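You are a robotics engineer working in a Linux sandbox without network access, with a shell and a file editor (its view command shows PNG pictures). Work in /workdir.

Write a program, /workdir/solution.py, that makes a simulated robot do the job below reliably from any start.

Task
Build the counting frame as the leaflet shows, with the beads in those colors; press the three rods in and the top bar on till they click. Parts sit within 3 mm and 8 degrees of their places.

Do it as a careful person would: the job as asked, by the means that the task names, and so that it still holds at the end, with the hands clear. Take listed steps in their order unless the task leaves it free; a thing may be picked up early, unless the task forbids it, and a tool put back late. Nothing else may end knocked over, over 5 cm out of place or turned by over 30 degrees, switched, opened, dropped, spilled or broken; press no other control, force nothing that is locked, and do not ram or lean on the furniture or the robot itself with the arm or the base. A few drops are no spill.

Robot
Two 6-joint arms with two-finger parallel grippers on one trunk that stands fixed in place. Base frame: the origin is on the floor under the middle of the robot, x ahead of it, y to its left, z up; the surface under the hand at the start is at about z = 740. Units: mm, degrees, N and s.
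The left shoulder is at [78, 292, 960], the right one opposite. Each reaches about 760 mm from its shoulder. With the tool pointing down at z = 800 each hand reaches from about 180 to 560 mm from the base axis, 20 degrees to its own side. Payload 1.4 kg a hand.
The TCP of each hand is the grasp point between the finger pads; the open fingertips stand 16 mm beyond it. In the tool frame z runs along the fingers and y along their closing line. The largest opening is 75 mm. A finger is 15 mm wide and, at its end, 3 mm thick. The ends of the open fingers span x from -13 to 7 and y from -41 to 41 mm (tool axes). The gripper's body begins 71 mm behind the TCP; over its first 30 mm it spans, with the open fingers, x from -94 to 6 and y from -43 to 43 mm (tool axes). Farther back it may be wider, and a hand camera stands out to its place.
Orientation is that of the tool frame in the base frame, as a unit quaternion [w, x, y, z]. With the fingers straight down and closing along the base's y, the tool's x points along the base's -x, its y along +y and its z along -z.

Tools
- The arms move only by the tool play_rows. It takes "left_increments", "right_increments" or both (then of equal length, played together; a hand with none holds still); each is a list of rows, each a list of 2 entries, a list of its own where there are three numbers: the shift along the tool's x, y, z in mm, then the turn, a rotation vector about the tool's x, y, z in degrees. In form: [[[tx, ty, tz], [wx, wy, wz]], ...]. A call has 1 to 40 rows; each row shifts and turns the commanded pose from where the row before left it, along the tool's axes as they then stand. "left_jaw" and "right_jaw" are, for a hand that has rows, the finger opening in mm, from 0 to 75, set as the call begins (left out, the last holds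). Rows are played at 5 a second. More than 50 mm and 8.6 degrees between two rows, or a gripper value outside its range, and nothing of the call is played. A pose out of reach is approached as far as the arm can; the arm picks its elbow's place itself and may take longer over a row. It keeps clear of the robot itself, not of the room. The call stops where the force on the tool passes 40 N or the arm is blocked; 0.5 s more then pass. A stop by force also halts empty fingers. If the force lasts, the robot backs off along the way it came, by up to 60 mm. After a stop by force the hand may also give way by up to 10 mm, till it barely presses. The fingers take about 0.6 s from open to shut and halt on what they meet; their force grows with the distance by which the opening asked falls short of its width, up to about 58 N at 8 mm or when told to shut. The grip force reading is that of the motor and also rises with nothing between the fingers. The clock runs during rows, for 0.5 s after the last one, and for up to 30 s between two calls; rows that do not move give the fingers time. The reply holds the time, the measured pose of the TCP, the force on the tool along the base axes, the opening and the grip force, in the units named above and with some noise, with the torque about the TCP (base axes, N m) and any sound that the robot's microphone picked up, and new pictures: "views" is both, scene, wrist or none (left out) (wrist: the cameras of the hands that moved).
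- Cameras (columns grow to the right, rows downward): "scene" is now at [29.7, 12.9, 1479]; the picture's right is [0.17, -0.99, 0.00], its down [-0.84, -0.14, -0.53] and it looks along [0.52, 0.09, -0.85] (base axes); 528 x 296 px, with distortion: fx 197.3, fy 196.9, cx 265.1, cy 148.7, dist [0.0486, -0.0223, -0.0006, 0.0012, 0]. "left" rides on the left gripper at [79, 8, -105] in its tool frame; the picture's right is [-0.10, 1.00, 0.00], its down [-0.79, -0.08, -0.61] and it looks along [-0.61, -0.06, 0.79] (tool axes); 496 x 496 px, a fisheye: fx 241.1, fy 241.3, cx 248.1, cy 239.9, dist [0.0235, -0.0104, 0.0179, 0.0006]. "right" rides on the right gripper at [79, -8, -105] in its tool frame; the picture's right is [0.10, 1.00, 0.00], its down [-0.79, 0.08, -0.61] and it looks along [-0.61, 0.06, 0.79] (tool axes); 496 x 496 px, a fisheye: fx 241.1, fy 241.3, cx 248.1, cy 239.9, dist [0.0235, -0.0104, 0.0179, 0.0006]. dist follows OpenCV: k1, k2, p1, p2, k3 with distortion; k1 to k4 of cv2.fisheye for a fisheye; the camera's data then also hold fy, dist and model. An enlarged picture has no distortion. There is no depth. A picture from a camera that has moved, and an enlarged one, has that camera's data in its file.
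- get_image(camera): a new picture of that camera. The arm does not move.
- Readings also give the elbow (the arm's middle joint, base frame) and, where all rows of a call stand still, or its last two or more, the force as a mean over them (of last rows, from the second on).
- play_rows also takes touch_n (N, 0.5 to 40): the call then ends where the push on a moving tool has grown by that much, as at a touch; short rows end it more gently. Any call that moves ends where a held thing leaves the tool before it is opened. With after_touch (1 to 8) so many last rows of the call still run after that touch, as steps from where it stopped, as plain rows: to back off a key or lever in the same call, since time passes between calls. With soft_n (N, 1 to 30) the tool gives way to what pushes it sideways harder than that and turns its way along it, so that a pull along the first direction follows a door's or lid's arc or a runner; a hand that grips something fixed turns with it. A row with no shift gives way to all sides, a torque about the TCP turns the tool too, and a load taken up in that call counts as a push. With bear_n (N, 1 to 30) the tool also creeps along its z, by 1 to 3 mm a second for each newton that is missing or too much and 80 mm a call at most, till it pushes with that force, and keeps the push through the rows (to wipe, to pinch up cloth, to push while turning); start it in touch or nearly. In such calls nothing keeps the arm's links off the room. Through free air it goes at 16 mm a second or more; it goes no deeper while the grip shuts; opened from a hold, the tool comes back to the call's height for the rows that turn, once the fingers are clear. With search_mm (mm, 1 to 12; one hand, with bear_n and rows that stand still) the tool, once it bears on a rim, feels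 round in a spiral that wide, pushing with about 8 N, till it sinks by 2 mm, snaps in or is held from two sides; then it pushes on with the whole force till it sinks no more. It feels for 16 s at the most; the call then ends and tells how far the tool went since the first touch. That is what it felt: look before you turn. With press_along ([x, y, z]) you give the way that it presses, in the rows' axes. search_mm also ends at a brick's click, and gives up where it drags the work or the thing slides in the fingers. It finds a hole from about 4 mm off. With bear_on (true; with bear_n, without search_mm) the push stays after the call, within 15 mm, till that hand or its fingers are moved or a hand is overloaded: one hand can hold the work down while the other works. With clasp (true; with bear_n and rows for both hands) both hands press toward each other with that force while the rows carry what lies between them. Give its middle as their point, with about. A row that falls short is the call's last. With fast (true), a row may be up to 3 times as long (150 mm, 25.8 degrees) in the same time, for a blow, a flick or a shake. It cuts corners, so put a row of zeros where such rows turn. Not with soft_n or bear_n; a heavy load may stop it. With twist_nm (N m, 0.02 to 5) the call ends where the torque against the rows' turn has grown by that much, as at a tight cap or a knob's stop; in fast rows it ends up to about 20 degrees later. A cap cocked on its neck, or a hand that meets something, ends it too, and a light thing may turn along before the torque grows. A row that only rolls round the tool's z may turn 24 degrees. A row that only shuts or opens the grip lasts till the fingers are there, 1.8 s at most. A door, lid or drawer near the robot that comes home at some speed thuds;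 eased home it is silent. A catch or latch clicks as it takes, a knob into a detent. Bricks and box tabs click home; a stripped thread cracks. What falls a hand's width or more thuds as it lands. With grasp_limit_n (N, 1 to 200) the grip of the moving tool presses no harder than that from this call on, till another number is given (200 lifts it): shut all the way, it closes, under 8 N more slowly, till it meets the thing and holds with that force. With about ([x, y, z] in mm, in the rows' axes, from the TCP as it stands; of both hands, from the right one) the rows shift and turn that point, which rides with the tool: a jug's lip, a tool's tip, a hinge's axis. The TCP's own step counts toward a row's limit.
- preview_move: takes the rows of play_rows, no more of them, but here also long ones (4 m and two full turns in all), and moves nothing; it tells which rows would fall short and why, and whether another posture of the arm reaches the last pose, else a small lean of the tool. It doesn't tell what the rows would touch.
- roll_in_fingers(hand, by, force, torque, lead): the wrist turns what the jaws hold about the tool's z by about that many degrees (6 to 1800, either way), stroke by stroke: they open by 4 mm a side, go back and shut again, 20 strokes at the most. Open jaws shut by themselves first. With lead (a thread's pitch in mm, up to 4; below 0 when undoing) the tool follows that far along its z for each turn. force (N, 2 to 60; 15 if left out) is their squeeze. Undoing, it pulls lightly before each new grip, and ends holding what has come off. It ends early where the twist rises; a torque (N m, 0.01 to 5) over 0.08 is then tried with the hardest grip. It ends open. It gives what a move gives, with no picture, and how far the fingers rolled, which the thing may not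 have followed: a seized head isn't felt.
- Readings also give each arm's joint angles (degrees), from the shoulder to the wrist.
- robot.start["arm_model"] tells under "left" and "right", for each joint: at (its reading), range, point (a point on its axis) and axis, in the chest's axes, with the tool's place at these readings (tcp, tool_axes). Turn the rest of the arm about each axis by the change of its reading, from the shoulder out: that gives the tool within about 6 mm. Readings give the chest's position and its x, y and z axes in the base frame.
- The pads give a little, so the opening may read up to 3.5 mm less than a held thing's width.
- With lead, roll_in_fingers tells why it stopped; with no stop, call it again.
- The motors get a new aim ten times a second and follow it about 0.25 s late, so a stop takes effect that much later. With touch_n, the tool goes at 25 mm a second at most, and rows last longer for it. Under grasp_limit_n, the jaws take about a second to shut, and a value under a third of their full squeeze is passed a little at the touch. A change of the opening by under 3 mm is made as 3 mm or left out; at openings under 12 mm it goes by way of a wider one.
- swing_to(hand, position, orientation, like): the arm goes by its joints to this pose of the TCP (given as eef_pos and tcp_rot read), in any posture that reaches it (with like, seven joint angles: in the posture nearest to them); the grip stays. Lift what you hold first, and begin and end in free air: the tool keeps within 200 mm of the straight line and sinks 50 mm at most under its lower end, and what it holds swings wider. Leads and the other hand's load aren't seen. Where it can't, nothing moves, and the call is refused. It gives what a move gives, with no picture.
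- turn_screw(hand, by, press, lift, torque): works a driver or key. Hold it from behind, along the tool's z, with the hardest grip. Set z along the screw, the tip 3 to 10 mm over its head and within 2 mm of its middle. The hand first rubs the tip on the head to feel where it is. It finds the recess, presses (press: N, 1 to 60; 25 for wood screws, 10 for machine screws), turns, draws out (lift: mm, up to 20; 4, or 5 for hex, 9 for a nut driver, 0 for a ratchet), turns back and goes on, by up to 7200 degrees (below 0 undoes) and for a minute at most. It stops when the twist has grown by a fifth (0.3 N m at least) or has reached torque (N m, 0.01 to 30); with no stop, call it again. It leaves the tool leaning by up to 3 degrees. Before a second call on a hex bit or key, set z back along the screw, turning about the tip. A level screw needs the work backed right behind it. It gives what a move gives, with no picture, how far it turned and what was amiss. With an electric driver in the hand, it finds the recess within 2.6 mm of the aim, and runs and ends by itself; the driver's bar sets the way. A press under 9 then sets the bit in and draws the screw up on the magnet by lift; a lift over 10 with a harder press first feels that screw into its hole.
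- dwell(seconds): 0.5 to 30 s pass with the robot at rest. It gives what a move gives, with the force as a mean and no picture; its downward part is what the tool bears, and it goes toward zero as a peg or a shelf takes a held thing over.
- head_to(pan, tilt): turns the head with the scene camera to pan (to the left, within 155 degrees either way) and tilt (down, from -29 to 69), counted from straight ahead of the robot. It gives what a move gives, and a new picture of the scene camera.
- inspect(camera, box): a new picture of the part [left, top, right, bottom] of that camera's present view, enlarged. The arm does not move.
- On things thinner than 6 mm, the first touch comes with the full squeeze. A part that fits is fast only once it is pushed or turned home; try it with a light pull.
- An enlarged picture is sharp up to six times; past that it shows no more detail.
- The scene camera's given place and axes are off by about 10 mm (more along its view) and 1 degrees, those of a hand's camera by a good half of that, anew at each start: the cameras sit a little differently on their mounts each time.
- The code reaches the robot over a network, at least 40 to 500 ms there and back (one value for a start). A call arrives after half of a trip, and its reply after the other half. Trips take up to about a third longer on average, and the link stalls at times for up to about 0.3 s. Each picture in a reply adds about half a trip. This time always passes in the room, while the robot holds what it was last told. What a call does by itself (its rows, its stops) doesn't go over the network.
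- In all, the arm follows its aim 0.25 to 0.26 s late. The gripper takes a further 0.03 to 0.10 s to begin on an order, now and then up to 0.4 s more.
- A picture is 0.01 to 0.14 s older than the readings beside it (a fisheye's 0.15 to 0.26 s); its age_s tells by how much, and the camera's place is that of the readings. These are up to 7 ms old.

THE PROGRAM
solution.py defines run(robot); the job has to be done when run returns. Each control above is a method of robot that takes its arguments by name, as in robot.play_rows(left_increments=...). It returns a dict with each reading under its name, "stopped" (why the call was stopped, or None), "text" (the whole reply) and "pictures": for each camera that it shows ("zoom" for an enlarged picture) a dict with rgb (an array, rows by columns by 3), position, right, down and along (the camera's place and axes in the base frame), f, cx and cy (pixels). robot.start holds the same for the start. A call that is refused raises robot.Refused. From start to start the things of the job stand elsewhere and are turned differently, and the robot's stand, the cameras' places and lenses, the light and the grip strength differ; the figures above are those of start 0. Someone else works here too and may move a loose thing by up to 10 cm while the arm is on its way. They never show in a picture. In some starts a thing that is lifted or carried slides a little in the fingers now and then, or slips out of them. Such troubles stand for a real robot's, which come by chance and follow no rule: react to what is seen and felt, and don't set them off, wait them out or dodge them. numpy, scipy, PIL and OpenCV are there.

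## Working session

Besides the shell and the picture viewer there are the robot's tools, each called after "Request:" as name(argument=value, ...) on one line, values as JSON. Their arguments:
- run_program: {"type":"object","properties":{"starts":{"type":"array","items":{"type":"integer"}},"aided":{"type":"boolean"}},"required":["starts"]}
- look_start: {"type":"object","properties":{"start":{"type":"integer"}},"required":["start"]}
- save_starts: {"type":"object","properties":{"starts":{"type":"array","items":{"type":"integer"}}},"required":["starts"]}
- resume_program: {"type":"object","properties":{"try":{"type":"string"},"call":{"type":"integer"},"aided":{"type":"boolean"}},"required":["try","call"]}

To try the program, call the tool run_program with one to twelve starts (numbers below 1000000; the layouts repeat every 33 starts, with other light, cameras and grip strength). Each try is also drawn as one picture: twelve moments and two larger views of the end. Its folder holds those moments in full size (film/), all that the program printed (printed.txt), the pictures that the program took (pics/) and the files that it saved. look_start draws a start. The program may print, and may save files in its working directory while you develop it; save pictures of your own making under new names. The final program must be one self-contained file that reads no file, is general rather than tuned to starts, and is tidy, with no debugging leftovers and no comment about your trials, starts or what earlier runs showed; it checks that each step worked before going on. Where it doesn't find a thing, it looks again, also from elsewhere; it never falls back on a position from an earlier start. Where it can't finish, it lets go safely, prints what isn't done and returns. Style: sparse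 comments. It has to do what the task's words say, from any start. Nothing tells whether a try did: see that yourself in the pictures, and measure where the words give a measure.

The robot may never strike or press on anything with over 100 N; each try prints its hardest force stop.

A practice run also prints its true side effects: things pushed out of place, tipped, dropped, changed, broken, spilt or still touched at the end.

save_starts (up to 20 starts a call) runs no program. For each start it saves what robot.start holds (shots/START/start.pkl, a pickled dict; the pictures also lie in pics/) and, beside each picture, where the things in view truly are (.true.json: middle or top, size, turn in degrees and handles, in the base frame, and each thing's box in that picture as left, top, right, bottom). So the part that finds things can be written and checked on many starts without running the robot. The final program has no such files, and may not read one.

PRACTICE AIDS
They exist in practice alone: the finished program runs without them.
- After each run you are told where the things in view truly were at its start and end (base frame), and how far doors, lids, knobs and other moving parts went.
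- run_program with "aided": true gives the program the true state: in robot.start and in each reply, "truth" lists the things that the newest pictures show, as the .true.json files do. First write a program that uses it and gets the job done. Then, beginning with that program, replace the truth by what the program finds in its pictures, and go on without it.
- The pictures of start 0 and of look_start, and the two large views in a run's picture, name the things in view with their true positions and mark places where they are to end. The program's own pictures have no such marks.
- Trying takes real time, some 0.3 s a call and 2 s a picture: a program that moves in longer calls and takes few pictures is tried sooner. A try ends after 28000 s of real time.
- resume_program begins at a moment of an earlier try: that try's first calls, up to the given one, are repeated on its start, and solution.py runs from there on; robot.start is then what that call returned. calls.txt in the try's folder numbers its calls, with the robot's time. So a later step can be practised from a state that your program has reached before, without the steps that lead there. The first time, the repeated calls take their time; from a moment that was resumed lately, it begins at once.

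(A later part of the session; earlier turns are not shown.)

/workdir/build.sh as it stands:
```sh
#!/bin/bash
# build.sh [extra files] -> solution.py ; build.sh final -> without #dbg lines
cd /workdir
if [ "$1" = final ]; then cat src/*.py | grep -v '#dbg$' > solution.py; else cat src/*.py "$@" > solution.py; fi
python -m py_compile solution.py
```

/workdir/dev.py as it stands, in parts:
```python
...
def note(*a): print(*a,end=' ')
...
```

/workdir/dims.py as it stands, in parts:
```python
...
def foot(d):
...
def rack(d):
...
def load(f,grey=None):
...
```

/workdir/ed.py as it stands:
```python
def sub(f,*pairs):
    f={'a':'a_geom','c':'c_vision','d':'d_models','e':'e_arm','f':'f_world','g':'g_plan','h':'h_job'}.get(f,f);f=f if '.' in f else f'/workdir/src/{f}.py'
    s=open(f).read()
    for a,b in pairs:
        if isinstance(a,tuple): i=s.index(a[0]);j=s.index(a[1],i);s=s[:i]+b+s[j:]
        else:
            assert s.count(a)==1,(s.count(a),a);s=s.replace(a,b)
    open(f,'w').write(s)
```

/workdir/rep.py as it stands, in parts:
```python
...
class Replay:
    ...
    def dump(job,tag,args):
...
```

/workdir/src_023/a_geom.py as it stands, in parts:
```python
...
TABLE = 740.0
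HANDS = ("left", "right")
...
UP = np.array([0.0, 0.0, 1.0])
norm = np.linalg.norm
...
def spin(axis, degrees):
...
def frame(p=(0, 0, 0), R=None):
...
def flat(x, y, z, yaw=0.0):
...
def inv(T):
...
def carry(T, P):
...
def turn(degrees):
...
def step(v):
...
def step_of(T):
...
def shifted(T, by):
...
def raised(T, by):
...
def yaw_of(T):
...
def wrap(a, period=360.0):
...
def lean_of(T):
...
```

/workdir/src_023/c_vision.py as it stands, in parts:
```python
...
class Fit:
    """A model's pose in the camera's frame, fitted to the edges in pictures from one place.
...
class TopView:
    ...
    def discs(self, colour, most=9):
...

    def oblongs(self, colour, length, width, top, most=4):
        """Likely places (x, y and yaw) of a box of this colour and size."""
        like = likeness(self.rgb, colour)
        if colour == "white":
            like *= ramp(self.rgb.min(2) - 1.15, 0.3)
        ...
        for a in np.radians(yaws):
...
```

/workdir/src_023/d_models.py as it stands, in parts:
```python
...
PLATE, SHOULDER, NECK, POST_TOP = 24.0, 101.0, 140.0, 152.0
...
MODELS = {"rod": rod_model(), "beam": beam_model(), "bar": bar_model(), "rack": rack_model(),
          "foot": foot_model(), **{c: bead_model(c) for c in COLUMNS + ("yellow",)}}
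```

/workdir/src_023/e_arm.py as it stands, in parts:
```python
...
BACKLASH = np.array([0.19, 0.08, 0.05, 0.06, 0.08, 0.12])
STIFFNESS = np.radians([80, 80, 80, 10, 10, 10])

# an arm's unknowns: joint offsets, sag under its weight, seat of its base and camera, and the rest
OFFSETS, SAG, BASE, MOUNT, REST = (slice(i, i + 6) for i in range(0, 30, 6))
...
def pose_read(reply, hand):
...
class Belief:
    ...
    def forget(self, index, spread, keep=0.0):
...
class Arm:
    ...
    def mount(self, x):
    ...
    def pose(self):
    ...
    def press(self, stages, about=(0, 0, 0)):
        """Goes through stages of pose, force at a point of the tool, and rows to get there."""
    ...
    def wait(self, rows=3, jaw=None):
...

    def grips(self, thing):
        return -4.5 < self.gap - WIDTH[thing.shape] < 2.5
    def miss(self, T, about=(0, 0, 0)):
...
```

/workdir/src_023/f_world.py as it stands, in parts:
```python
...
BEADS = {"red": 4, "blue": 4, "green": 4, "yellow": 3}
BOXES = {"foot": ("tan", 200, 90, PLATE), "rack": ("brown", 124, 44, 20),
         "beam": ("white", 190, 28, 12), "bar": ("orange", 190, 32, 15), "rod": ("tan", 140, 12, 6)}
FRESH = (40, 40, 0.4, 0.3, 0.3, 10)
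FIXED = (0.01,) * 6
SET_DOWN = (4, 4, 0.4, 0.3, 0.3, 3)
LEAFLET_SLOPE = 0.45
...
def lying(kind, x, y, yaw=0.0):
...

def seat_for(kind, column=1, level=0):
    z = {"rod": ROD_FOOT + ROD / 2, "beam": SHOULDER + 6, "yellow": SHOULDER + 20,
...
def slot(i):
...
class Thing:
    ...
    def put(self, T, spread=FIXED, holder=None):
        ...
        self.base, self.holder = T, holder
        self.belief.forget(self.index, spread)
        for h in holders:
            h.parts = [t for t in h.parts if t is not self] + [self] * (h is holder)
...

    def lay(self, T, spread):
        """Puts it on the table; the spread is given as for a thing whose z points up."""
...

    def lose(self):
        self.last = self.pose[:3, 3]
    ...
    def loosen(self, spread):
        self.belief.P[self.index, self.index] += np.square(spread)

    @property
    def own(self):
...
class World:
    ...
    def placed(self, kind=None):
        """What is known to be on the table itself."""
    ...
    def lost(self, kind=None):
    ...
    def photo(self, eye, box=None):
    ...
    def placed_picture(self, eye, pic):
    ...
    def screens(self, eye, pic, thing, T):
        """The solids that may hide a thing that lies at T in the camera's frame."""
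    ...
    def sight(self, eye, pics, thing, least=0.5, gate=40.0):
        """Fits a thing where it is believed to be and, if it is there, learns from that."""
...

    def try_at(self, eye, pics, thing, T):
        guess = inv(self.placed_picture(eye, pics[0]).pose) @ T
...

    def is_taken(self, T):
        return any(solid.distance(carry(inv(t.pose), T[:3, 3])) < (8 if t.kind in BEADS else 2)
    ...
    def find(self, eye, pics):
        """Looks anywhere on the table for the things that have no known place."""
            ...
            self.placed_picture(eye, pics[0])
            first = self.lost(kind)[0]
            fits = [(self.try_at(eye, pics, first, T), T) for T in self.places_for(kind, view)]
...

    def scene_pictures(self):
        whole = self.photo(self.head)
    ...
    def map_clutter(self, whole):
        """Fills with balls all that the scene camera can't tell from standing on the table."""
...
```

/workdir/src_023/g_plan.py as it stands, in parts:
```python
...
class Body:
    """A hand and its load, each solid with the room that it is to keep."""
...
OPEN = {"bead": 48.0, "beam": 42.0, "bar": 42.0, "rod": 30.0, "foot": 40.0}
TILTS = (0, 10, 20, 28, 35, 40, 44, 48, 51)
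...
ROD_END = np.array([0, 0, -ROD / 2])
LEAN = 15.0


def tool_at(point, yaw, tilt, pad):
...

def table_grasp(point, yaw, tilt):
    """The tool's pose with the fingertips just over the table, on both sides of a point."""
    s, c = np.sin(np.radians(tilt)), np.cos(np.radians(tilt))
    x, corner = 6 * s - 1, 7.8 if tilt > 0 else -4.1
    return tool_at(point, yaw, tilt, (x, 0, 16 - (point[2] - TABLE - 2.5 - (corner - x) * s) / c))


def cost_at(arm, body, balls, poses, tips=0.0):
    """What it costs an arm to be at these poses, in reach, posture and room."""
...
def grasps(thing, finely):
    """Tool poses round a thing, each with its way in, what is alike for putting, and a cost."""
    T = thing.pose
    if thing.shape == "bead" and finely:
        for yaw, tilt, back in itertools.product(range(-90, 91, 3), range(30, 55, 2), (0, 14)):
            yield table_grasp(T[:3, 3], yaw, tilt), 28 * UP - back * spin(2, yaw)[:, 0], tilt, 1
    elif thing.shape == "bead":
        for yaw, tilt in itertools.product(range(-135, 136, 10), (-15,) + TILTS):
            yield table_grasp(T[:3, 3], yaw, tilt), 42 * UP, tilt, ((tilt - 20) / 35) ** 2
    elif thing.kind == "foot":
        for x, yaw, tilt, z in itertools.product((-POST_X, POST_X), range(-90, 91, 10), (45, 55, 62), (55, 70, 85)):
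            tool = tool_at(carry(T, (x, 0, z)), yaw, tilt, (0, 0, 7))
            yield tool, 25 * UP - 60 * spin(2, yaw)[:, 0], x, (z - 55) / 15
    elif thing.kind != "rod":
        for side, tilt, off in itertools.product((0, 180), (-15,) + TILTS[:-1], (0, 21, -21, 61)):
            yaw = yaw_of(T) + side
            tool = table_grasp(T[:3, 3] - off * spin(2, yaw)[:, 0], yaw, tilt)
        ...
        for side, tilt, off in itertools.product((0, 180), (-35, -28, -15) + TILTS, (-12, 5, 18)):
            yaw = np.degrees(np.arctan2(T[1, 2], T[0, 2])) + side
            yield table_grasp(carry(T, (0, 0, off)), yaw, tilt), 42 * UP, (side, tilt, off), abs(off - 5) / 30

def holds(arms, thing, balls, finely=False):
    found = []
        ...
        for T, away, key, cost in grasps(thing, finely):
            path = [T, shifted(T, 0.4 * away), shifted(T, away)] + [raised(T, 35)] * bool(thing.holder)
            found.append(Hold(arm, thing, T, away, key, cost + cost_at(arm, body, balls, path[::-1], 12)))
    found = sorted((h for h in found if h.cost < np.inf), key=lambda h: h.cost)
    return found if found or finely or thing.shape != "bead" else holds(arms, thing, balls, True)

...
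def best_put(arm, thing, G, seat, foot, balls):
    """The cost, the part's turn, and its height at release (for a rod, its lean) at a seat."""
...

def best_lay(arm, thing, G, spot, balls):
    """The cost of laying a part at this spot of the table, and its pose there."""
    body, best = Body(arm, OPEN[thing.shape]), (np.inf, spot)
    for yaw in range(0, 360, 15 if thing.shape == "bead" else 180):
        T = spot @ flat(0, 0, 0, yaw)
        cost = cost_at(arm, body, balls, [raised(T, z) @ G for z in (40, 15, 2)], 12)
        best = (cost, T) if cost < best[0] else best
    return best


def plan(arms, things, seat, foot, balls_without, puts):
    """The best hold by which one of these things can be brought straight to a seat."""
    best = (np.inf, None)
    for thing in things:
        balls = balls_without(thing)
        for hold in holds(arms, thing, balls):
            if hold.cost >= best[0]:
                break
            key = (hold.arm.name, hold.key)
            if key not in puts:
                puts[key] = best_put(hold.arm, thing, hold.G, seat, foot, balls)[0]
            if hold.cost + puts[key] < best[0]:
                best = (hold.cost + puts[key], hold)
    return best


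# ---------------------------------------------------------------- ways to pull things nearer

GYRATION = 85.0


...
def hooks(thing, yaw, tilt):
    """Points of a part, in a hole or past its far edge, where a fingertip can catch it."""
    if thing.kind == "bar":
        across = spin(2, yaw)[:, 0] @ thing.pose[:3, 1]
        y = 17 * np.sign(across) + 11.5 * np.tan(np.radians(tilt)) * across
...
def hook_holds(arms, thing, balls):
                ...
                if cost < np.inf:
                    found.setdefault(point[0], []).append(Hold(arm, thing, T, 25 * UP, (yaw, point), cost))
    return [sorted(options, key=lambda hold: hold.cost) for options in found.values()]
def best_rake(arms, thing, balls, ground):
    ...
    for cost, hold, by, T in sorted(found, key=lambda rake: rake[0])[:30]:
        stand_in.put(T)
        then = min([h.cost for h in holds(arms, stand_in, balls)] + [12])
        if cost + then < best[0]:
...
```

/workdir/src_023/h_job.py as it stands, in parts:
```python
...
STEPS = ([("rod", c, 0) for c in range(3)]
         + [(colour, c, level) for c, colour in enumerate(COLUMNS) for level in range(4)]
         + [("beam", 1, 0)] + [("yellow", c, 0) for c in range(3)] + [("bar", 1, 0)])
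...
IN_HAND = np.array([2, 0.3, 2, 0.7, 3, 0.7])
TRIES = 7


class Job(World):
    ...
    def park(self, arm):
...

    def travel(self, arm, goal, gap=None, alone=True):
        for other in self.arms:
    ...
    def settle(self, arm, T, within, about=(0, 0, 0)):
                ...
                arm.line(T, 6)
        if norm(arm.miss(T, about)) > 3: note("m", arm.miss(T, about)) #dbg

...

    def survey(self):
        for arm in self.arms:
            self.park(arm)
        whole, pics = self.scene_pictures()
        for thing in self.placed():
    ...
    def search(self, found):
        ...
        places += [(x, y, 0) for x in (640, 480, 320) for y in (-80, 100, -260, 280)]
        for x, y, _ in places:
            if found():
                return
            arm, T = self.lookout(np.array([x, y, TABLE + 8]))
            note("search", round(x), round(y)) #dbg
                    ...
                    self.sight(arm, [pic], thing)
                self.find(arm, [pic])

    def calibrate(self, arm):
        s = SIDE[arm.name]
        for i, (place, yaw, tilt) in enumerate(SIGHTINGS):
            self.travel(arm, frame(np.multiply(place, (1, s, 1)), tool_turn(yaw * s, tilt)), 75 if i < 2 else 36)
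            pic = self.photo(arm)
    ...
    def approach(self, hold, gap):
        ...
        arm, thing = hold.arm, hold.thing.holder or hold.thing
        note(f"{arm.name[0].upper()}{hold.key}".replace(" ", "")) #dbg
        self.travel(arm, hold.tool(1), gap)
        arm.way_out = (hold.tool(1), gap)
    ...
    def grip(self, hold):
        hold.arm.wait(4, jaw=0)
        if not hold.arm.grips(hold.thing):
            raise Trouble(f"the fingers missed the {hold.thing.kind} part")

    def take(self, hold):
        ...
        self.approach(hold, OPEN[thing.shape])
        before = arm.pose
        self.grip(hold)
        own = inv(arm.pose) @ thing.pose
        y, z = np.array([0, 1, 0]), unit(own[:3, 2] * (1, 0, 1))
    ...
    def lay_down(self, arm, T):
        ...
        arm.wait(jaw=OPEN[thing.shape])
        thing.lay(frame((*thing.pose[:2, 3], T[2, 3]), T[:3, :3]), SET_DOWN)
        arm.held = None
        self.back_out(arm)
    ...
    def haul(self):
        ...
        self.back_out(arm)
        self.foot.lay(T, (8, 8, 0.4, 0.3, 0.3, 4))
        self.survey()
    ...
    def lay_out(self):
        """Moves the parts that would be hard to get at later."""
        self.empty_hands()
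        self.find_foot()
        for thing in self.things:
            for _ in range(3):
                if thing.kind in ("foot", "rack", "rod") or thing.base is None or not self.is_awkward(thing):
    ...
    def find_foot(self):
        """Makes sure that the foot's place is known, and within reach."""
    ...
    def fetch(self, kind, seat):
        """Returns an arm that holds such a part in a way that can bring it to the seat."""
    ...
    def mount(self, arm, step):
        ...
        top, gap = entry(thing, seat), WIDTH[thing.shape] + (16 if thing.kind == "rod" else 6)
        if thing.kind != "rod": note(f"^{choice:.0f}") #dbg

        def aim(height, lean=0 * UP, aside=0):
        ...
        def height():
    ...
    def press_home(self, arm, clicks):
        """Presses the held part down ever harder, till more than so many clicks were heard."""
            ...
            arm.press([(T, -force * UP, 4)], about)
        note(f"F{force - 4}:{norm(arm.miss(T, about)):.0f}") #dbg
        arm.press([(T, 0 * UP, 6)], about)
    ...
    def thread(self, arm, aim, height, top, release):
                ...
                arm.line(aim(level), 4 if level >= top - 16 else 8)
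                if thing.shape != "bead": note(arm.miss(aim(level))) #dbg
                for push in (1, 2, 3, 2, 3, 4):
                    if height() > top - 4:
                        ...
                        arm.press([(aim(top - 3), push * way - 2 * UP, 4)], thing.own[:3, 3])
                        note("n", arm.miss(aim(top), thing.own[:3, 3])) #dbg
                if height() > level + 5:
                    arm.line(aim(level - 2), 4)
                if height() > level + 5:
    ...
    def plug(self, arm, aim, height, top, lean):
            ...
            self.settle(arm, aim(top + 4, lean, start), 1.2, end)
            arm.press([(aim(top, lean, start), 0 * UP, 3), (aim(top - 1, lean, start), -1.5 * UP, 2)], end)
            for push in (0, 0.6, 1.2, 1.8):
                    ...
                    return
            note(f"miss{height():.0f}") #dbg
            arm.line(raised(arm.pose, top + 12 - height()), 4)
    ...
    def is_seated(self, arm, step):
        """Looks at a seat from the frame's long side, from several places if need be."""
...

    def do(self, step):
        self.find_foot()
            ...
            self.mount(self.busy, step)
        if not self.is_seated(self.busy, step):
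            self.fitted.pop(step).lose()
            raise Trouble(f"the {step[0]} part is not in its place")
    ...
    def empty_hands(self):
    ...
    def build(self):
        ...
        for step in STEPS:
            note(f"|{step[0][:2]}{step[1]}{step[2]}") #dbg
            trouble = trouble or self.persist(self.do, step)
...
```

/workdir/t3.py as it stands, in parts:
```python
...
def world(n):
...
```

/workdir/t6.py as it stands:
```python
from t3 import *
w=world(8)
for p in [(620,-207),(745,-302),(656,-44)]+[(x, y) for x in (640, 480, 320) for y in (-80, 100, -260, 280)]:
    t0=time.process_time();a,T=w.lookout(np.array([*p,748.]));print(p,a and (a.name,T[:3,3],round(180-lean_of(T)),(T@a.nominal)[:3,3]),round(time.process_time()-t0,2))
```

View /workdir/runs/023_start8/film.png

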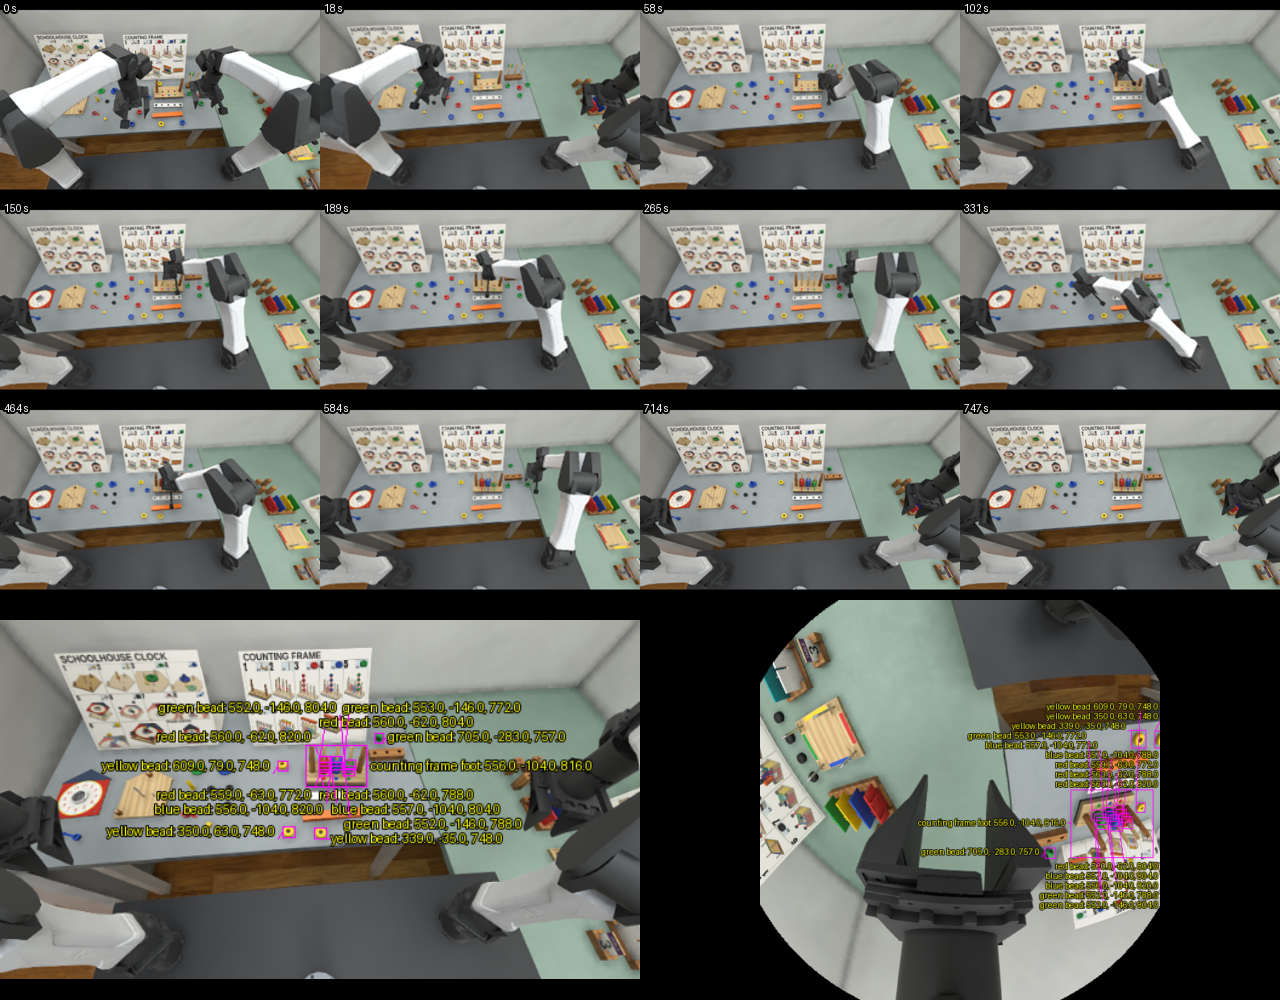

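```bash
cd /workdir && cat > /tmp/e.py <<'E'
from ed import sub
sub('e',('''    def grips(self, thing):''','''    def bearing(self):
        """The upward force on the tool, as a mean at rest."""
        self.wait(4)
        return self.reply[self.name + "_force"][2]

    def grips(self, thing):'''),
('STIFFNESS = np.radians([80, 80, 80, 10, 10, 10])\n','STIFFNESS = np.radians([80, 80, 80, 10, 10, 10])\nGIVE = 0.6  # mm by which the readings sink for each newton that the tool bears\n'))
sub('f',
('FIXED = (0.01,) * 6\n','TUMBLED = (40, 40, 4, 12, 12, 12)\nFIXED = (0.01,) * 6\n'),
('''def seat_for(''','''def resting(kind, T, level=TABLE):
    return raised(T, level - carry(T, MODELS[kind].solids[0].points)[:, 2].min())


def heading_of(v):
    return np.degrees(np.arctan2(v[1], v[0]))


def seat_for('''),
(('    def lay(self, T, spread):','    def lose('),''),
('''        self.belief.forget(self.index, spread)
        for h in holders:''','''        self.belief.forget(self.index, FIXED)
        if T is not None:
            self.loosen(spread)
        for h in holders:'''),
('''        self.belief.P[self.index, self.index] += np.square(spread)
''','''        """Adds doubt: along the thing's own axes if it is held, else along those of the base."""
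        R = np.kron(np.eye(2), np.eye(3) if self.holder else self.base[:3, :3])
        self.belief.P[np.ix_(self.index, self.index)] += R.T @ np.diag(np.square(spread)) @ R
'''),
(('    def try_at(','    def is_taken('),'''    def try_at(self, eye, pics, thing, T, spread):
        guess = inv(self.placed_picture(eye, pics[0]).pose) @ T
        tilt = max(2, spread[3])
        cover = np.diag(np.square([8, 8, 8, tilt + 2 * (thing.kind == "rod"), tilt, 4]))
        return Fit(pics, thing.model, guess, cover, self.screens(eye, pics[0], thing, guess), 9)

    def places_for(self, kind, view):
        if kind in BEADS:
            return view.discs(kind)
        colour, length, width, top = BOXES[kind]
        slots = [rack.pose @ slot(i) for rack in self.placed("rack") for i in range(3) if kind == "rod"]
        return slots + [lying(kind, x, y, yaw + half) for x, y, yaw in view.oblongs(colour, length, width, TABLE + top)
                        for half in ((0,) if kind in ("beam", "bar") else (0, 180))]

    def tumbles(self, kind, T, eye):
        """Other ways than flat at T in which a fallen part could lie, on the same line of sight."""
        if kind in BEADS:
            leans = [(lean, way) for lean in (35, 65) for way in range(0, 360, 60)]
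            leans += [(90, way) for way in range(0, 180, 30)]
            ways = [(resting(kind, frame(T[:3, 3], spin(2, way) @ spin(1, lean))), TUMBLED) for lean, way in leans]
        else:
            ways = [(raised(T, z), TUMBLED) for z in (5, 13)]
        ways += [(raised(T, z), FRESH) for z in (12, 17, PLATE)]
        return [(shifted(W, (eye - T[:3, 3]) * (1, 1, 0) * (W - T)[2, 3] / (eye[2] - T[2, 3])), spread)
                for W, spread in ways]

'''),
(('            first = self.lost(kind)[0]','    def scene_pictures'),'''            lasts = [t.last for t in self.lost(kind) if t.last is not None]
            fits = []
            for place in self.places_for(kind, view):
                far = min([norm(place[:2, 3] - p[:2]) for p in lasts], default=0)
                ways = [(place, FRESH)]
                if lasts and far < 300 and eye is not self.head and kind not in ("foot", "rack"):
                    ways += self.tumbles(kind, place, pics[0].pose[:3, 3])
                for T, spread in ways:
                    fit = self.try_at(eye, pics, self.lost(kind)[0], T, spread)
                    rise = (pics[0].pose @ fit.pose - T)[2, 3]
                    share = fit.share - (T is not place) * (0.06 + abs(rise) / 200)
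                    fits.append((share * fit.count**0.3 - max(0, far - 120) / 800, share, fit.count, T, spread))
            for _, share, count, T, spread in sorted(fits, key=lambda fit: -fit[0]):
                if share < 0.4 or self.is_taken(T) or not self.lost(kind):
                    continue
                thing = min(self.lost(kind), key=lambda t: 200 if t.last is None else norm(t.last[:2] - T[:2, 3]))
                if share > 0.74 and count >= 18:
                    thing.put(T, spread)
                    if self.sight(eye, pics, thing, 0.6):
                        if lasts: note("found", kind, thing.pose[:3, 3].round(), round(lean_of(thing.pose)), f"{share:.2f}") #dbg
                        continue
                    thing.put(None)
                if eye is self.head:
                    self.hints.append((share, kind, T[:3, 3]))

'''))
sub('c',('top, most=4):','top, most=6):'))
sub('g',
(('def table_grasp(','def cost_at('),'''def table_grasp(point, yaw, tilt):
    """The tool's pose with the fingertips on both sides of a part's middle, just over what it lies on."""
    s, c = np.sin(np.radians(tilt)), np.cos(np.radians(tilt))
    x, corner = 6 * s - 1, 7.8 if tilt > 0 else -4.1
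    return tool_at(point, yaw, tilt, (x, 0, 16 - (min(point[2] - TABLE, 8.5) - 2.5 - (corner - x) * s) / c))


'''),
(('''    """Tool poses round a thing''','    elif thing.shape == "bead":\n'),'''    """Tool poses round a thing, each with its way in, what is alike for putting, and a cost.

    A grip short of a bead's middle only serves to lay it nearer.
    """
    T = thing.pose
    if thing.shape == "bead" and lean_of(T) > 14:
        for side, tilt in itertools.product((0, 180, 12, 192, -12, 168), (-35, -25, -15) + TILTS):
            tool = table_grasp(T[:3, 3], heading_of(T[:3, 2]) + side, tilt)
            yield tool, 48 * UP, (side, tilt), 1 + abs(wrap(side, 180)) / 12
    elif thing.shape == "bead" and finely:
        for yaw, tilt, back in itertools.product(range(-90, 91, 3), range(30, 55, 2), (0, 14)):
            ahead = spin(2, yaw)[:, 0]
            tool = shifted(table_grasp(T[:3, 3], yaw, tilt), (finely - 1) * (UP / 2 - 3 * ahead))
            yield tool, 28 * UP - back * ahead, tilt, 1 + SHORT_GRIP * (finely > 1)
'''),
('yaw = np.degrees(np.arctan2(T[1, 2], T[0, 2])) + side','yaw = heading_of(T[:3, 2]) + side'),
('def holds(arms, thing, balls, finely=False):','def holds(arms, thing, balls, finely=0):'),
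('[raised(T, 35)] * bool(thing.holder)','[raised(T, 35)] * (thing.kind == "rod")'),
('''    return found if found or finely or thing.shape != "bead" else holds(arms, thing, balls, True)''',
 '''    return found if found or finely > 4 or thing.shape != "bead" else holds(arms, thing, balls, finely + 1)'''),
('LEAN = 15.0\n','LEAN = 15.0\nSHORT_GRIP = 20.0\n'),
(('def best_lay(','# ---------------------------------------------------------------- ways to pull'),'''def best_lay(arm, thing, G, spot, balls):
    """The cost of laying a part at this spot of the table, and its pose there, aslant if need be."""
    body, best = Body(arm, OPEN[thing.shape]), (np.inf, spot)
    slants = {"bead": (0, 180, 25, -25, 205, 155), "rod": (0, 12, -12, 22, -22)}.get(thing.shape, (0,))
    for slant, yaw in itertools.product(slants, range(0, 360, 15 if thing.shape == "bead" else 180)):
        cost = abs(wrap(slant, 180)) / 12
        if cost < best[0]:
            T = resting(thing.kind, spot @ flat(0, 0, 0, yaw) @ frame(R=turn(slant * G[:3, 1])))
            cost += cost_at(arm, body, balls, [raised(T, z) @ G for z in (40, 15, 2)], 12)
            best = (cost, T) if cost < best[0] else best
    return best


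def plan(arms, things, seat, foot, balls_without, puts):
    """The best hold by which one of these things can be brought straight to a seat."""
    best = (np.inf, None)
    for thing in things:
        balls = balls_without(thing)
        for hold in holds(arms, thing, balls):
            if hold.cost >= min(best[0], SHORT_GRIP):
                break
            key = (hold.arm, hold.key, thing.shape == "bead" or thing)
            if key not in puts:
                puts[key] = best_put(hold.arm, thing, hold.G, seat, foot, balls)[0]
            if hold.cost + puts[key] < best[0]:
                best = (hold.cost + puts[key], hold)
    return best


'''),
('''    if thing.kind == "bar":
        across =''','''    if thing.shape == "bead" and lean_of(thing.pose) > 14:
        return [tuple((20 * spin(2, yaw)[:, 0] + 6 * UP) @ thing.pose[:3, :3])]
    if thing.kind == "bar":
        across ='''),
('found.setdefault(point[0], [])','found.setdefault(round(point[0] / 50), [])'))
sub('h',
('''        thing.lay(frame((*thing.pose[:2, 3], T[2, 3]), T[:3, :3]), SET_DOWN)
''','''        thing.put(lying(thing.kind, *thing.pose[:2, 3], heading_of(T[:3, 2 * (thing.kind == "rod")])), SET_DOWN)
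'''),
('stand_in.put(T)\n','stand_in.put(spot)\n'),
('self.foot.lay(T,','self.foot.put(T,'),
('''        before = arm.pose
        self.grip(hold)
''','''        before = arm.pose
        self.grip(hold)
''' ),
('''        if not hold.arm.grips(hold.thing):
''','''        if not hold.arm.grips(hold.thing):
            hold.thing.lose()
'''),
('''        for x, y, _ in places:
            if found():
                return
''','''        missing = len(self.lost())
        for x, y, _ in places:
            if found():
                break
'''),
('''                self.find(arm, [pic])

    def calibrate''','''                self.find(arm, [pic])
        if len(self.lost()) < missing:
            self.park_both()
            self.map_clutter(self.photo(self.head))

    def calibrate'''),
('''    def travel(self,''','''    def park_both(self):
        for arm in self.arms:
            self.park(arm)

    def travel(self,'''),
('''    def survey(self):
        for arm in self.arms:
            self.park(arm)
''','''    def survey(self):
        self.park_both()
'''),
('''        self.empty_hands()
        for arm in self.arms:
            self.park(arm)
''','''        self.empty_hands()
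        self.park_both()
'''),
('''                if height() > level + 5:
                    note(f"stuck''','''                if height() > max(level + 5, (top - 15) * (thing.shape == "bead")):
                    note(f"stuck'''),
(('            arm.press([(aim(top, lean, start), 0 * UP, 3)','            note(f"miss{height'),'''            idle = arm.bearing()
            arm.press([(aim(top, lean, start), 0 * UP, 3), (aim(top - 1, lean, start), -1.5 * UP, 2)], end)
            for push, down in SWEEP:
                arm.press([(aim(top - 1, lean, side), push * way - down * UP, 3)], end)
                past = arm.miss(aim(top), end) @ way < -3 - push
                if past or push > 1.5 and arm.bearing() - idle < 3.3:
                    break
            note(f"s{push}:{-arm.miss(aim(top), end) @ way:.0f}:{arm.reply[arm.name + '_force'][2] - idle:.0f}") #dbg
            if not past:
                arm.press([(aim(top - 3), 1.5 * way - 3 * UP, 8), (aim(top - 6), -3 * UP, 3)], end)
            if height() < top - 3 and not past:
                arm.press([(aim(2), -3 * UP, 4)], end)
                if GIVE * (arm.bearing() - idle) + height() < top - 5 and self.press_home(arm, clicks):
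                    return
'''),
('TRIES = 7\n','SWEEP = ((0, 2.5), (0.6, 2.5), (1.2, 2.5), (1.8, 2.5), (2.3, 2.2), (2.7, 1.6), (3.1, 1), (3.5, 0.4))\nTRIES = 7\n'),
(('    def do(self, step):','        if not self.is_seated(self.busy, step):\n            self.fitted.pop'),'''    def adopt(self, step):
        """Sees whether a part that slipped over its seat went there; what must click is taken anew."""
        seat = seat_for(*step)
        for thing in self.lost(step[0]):
            if (thing.last is not None and norm(thing.last[:2] - (self.foot.pose @ seat)[:2, 3]) < 20
                    and self.is_seated(self.busy, step)):
                note("adopted") #dbg
                if thing.kind in ("rod", "bar"):
                    thing.put(self.foot.pose @ raised(seat, 2), (1, 1, 2, 1, 1, 1))
                else:
                    self.fitted[step] = thing
                    thing.put(seat, holder=self.foot)
                return

    def do(self, step):
        self.find_foot()
        if step not in self.fitted:
            self.adopt(step)
        if step not in self.fitted:
            self.busy = self.fetch(step[0], seat_for(*step))
            self.mount(self.busy, step)
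'''))
E
python /tmp/e.py 2>&1 || PYTHONPATH=. python /tmp/e.py; grep -n "\.lay(" src/*.py t3.py t4.py t6.py; ./build.sh dev.py; cat t3.py
```

```text
from off import *
def world(n):
    class R: start=pickle.load(open(f'shots/{n}/start.pkl','rb'))
    w=Job(R)
    if os.path.exists(f'tmp/w{n}.pkl'):
        P,w.clutter=pickle.load(open(f'tmp/w{n}.pkl','rb'))
        for t,T in zip(w.things,P):
            if t.kind!='rod': t.put(T)
    else:
        for t in truth(n):
            k=t['name'].split()[0].replace('counting','foot').replace('top','bar').replace('middle','beam')
            for u in w.things:
                if u.kind==k and u.base is None: u.put(lying(k,*t['centre'][:2],t['yaw']));break
        w.rack.put(lying('rack',*(w.foot.pose[:2,3]+(55,-197)),-90))
    grid=block(np.arange(150, 900, 8), np.arange(-620, 621, 8), (TABLE,))
    hull = ConvexHull(np.vstack([t.model.balls_at(t.pose)[:, :2] for t in w.placed()])).equations
    w.ground = grid[(grid[..., :2] @ hull[:, :2].T + hull[:, 2]).max(-1) < 0][:, :2]
    return w
if __name__=='__main__':
  for n in map(int,sys.argv[1:]):
    w=world(n);print(n,[t.kind for t in w.lost()],'reach',round(bar_reach(w.arms,w.foot.pose)))
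    if bar_reach(w.arms,w.foot.pose)<=10:
        t0=time.process_time();c=best_haul(w.arms,w.foot,w.balls(w.foot));print(' haul',c and (c[0].arm.name,c[0].key,c[1],c[2][:2,3],yaw_of(c[2]),bar_reach(w.arms,c[2])),round(time.process_time()-t0,1))
        w.foot.put(c[2])
    for t in w.placed():
        if t.kind in('foot','rack'): continue
        if w.is_awkward(t):
            t0=time.process_time();hs=holds(w.arms,t,w.balls(t))
            c=None if hs else best_rake(w.arms,t,w.balls(t),w.ground)
            print('  awkward',t.kind,t.pose[:2,3],len(hs),hs and round(hs[0].cost,1),c and (c[0].arm.name,c[1],c[2][:2,3],round(yaw_of(c[2]))),round(time.process_time()-t0,1),flush=True)
```

```bash
cd /workdir && cat > t7.py <<'E'
from t3 import *
w=world(8)
w.foot.put(flat(557,-105,TABLE,-95))
b=max(w.placed('green'),key=lambda t:t.pose[0,3]);print(b.pose[:3,3],w.rack.pose[:3,3],yaw_of(w.rack.pose))
b.put(flat(745,-302,748))
for rods in (1,0):
    if not rods:
        for t in w.things:
            if t.kind=='rod': t.put(None)
    for f in range(1,6):
        t0=time.process_time();hs=holds(w.arms,b,w.balls(b),f)
        print(rods,f,len(hs),[(h.key,round(h.cost,1),(h.tool()[:3,3]).round(),round(heading_of(h.tool()[:3,2]))) for h in hs[:2]],round(time.process_time()-t0,1))
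E
python t7.py
```

```text
[ 740.7 -319.9  748. ] [ 620.5 -310.6  740. ] 88.82095664397592
1 1 0 [] 4.2
1 2 0 [] 3.4
1 3 0 [] 2.6
1 4 0 [] 1.8
1 5 0 [] 1.0
0 1 24 [(52, np.float64(24.2), array([ 726., -301.,  760.]), -3), (52, np.float64(24.2), array([ 726., -301.,  760.]), -3)] 4.6
0 2 24 [(52, np.float64(24.2), array([ 726., -301.,  760.]), -3), (52, np.float64(24.2), array([ 726., -301.,  760.]), -3)] 3.8
0 3 24 [(52, np.float64(24.2), array([ 726., -301.,  760.]), -3), (52, np.float64(24.2), array([ 726., -301.,  760.]), -3)] 2.9
0 4 24 [(52, np.float64(24.2), array([ 726., -301.,  760.]), -3), (52, np.float64(24.2), array([ 726., -301.,  760.]), -3)] 2.0
0 5 24 [(52, np.float64(24.2), array([ 726., -301.,  760.]), -3), (52, np.float64(24.2), array([ 726., -301.,  760.]), -3)] 1.0
```

```bash
cd /workdir && python - <<'E'
from ed import sub
sub('g',('finely > 4','finely > 3'))
import pickle
print([round(sum(pickle.load(open(f'shots/{n}/start.pkl','rb'))['left_eef_pos'])) for n in range(20)])
E
cat > dev.py <<'E'


import pickle,time,traceback
np.set_printoptions(precision=0,suppress=True,linewidth=200)
TRIES=5
def note(*a): print(*a,end=' ')
def extra(r): return [l for l in r['text'].split('\n') if l and not l.startswith(('left','right','chest','head','t:','stop','heard: snap'))] or ''
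class Log:
    def __init__(s,robot): s.r=robot;s.n=0;s.start=robot.start;s.Refused=robot.Refused;s.log=[('start',{},{k:v for k,v in robot.start.items() if k!='pictures'})]
    def __getattr__(s,n):
        def f(**k):
            r=getattr(s.r,n)(**k);s.log.append((n,k,{a:b for a,b in r.items() if a!='pictures'}))
            s.n+=n in('get_image','inspect')
            if n=='play_rows' and extra(r): note('<'+' '.join(extra(r)).replace('heard: ','')+'>')
            return r
        return f
run0=run
def wrapped(robot): return robot
def run(robot):
    L=Log(wrapped(robot));t=time.time()
    try: run0(L)
    finally: pickle.dump(L.log,open('log.pkl','wb'))
E
cat > drop.py <<'E'


class Dropper:
    """dev only: lets go of parts on their way"""
    def __init__(s,robot):
        s.r=robot;s.start=robot.start;s.Refused=robot.Refused;key=round(sum(robot.start['left_eef_pos']))
        s.rng=np.random.default_rng(key+SEED);s.on=not any(abs(key-k)<1 for k in SPARED);s.count={h:99 for h in HANDS}
        s.cmd={h:pose_read(robot.start,h) for h in HANDS}
    def __getattr__(s,n): return getattr(s.r,n)
    def rows(s,h,rows,**k):
        r=s.r.play_rows(**{h+'_increments':rows},**k)
        for a,b in rows: s.cmd[h]=s.cmd[h]@step(np.r_[a,b])
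        if r['stopped'] or any('out of reach' in x for x in r): s.cmd[h]=pose_read(r,h)
        s.gap=r[h+'_gripper_width'];return r
    def play_rows(s,**k):
        h='left' if 'left_increments' in k else 'right';rows=k.pop(h+'_increments')
        if h+'_jaw' in k: s.count[h]=0 if k[h+'_jaw']==0 else 99
        else: s.count[h]+=1
        if s.on and s.count[h]==2 and s.gap>8 and len(rows)>4 and s.rng.random()<(RATE[0] if s.gap>30 else RATE[1]):
            r=s.rows(h,rows[:s.rng.integers(1,min(len(rows),9))]);Z=[[[0,0,0],[0,0,0]]]
            s.rows(h,Z*2,**{h+'_jaw':s.gap+8});r=s.rows(h,Z*3,**{h+'_jaw':0})
            v=step_of(inv(s.cmd[h])@pose_read(r,h));r=dict(s.rows(h,[[v[:3].tolist(),v[3:].tolist()]]))
            r['stopped']='let go at '+str(np.round(r[h+'_eef_pos']));return r
        return s.rows(h,rows,**k)
def wrapped(robot): return Dropper(robot)
SEED=0;RATE=(.2,.35);SPARED=()
E
python - <<'E'
import sys;sys.path.insert(0,'/workdir')
from ed import sub
# quieter notes
sub('h',('''        note(f"{arm.name[0].upper()}{hold.key}".replace(" ", "")) #dbg
''','''        if hold.cost > 5: note(f"{arm.name[0].upper()}{hold.key}c{hold.cost:.0f}".replace(" ", "")) #dbg
'''),('''        if thing.kind != "rod": note(f"^{choice:.0f}") #dbg
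''',''),('''                if thing.shape != "bead": note(arm.miss(aim(level))) #dbg
''',''),('note("n", arm.miss(aim(top), thing.own[:3, 3]))','note("n")'),('if norm(arm.miss(T, about)) > 3: note','if norm(arm.miss(T, about)[:2]) > 2.5: note'),
('note(f"|{step[0][:2]}{step[1]}{step[2]}")','note(f"|{STEPS.index(step)}")'),('note(f"F{force - 4}:{norm(arm.miss(T, about)):.0f}")','note(f"F{force - 4}")'))
E
./build.sh dev.py drop.py
```

```text
[1468, 1371, 1516, 1519, 1230, 1545, 1284, 1224, 1354, 1396, 1727, 1349, 1309, 1267, 1397, 1382, 1422, 1401, 1527, 1384]
```

```bash
cd /workdir && sed -i 's/SPARED=()/SPARED=(1545,1354,1349,1422)/' drop.py && ./build.sh dev.py drop.py && python -m pyflakes solution.py 2>&1 | head; python t3.py 4 5
```

```text
python3.13: No module named pyflakes
4 [] reach 27
5 ['beam', 'bar'] reach 18
```

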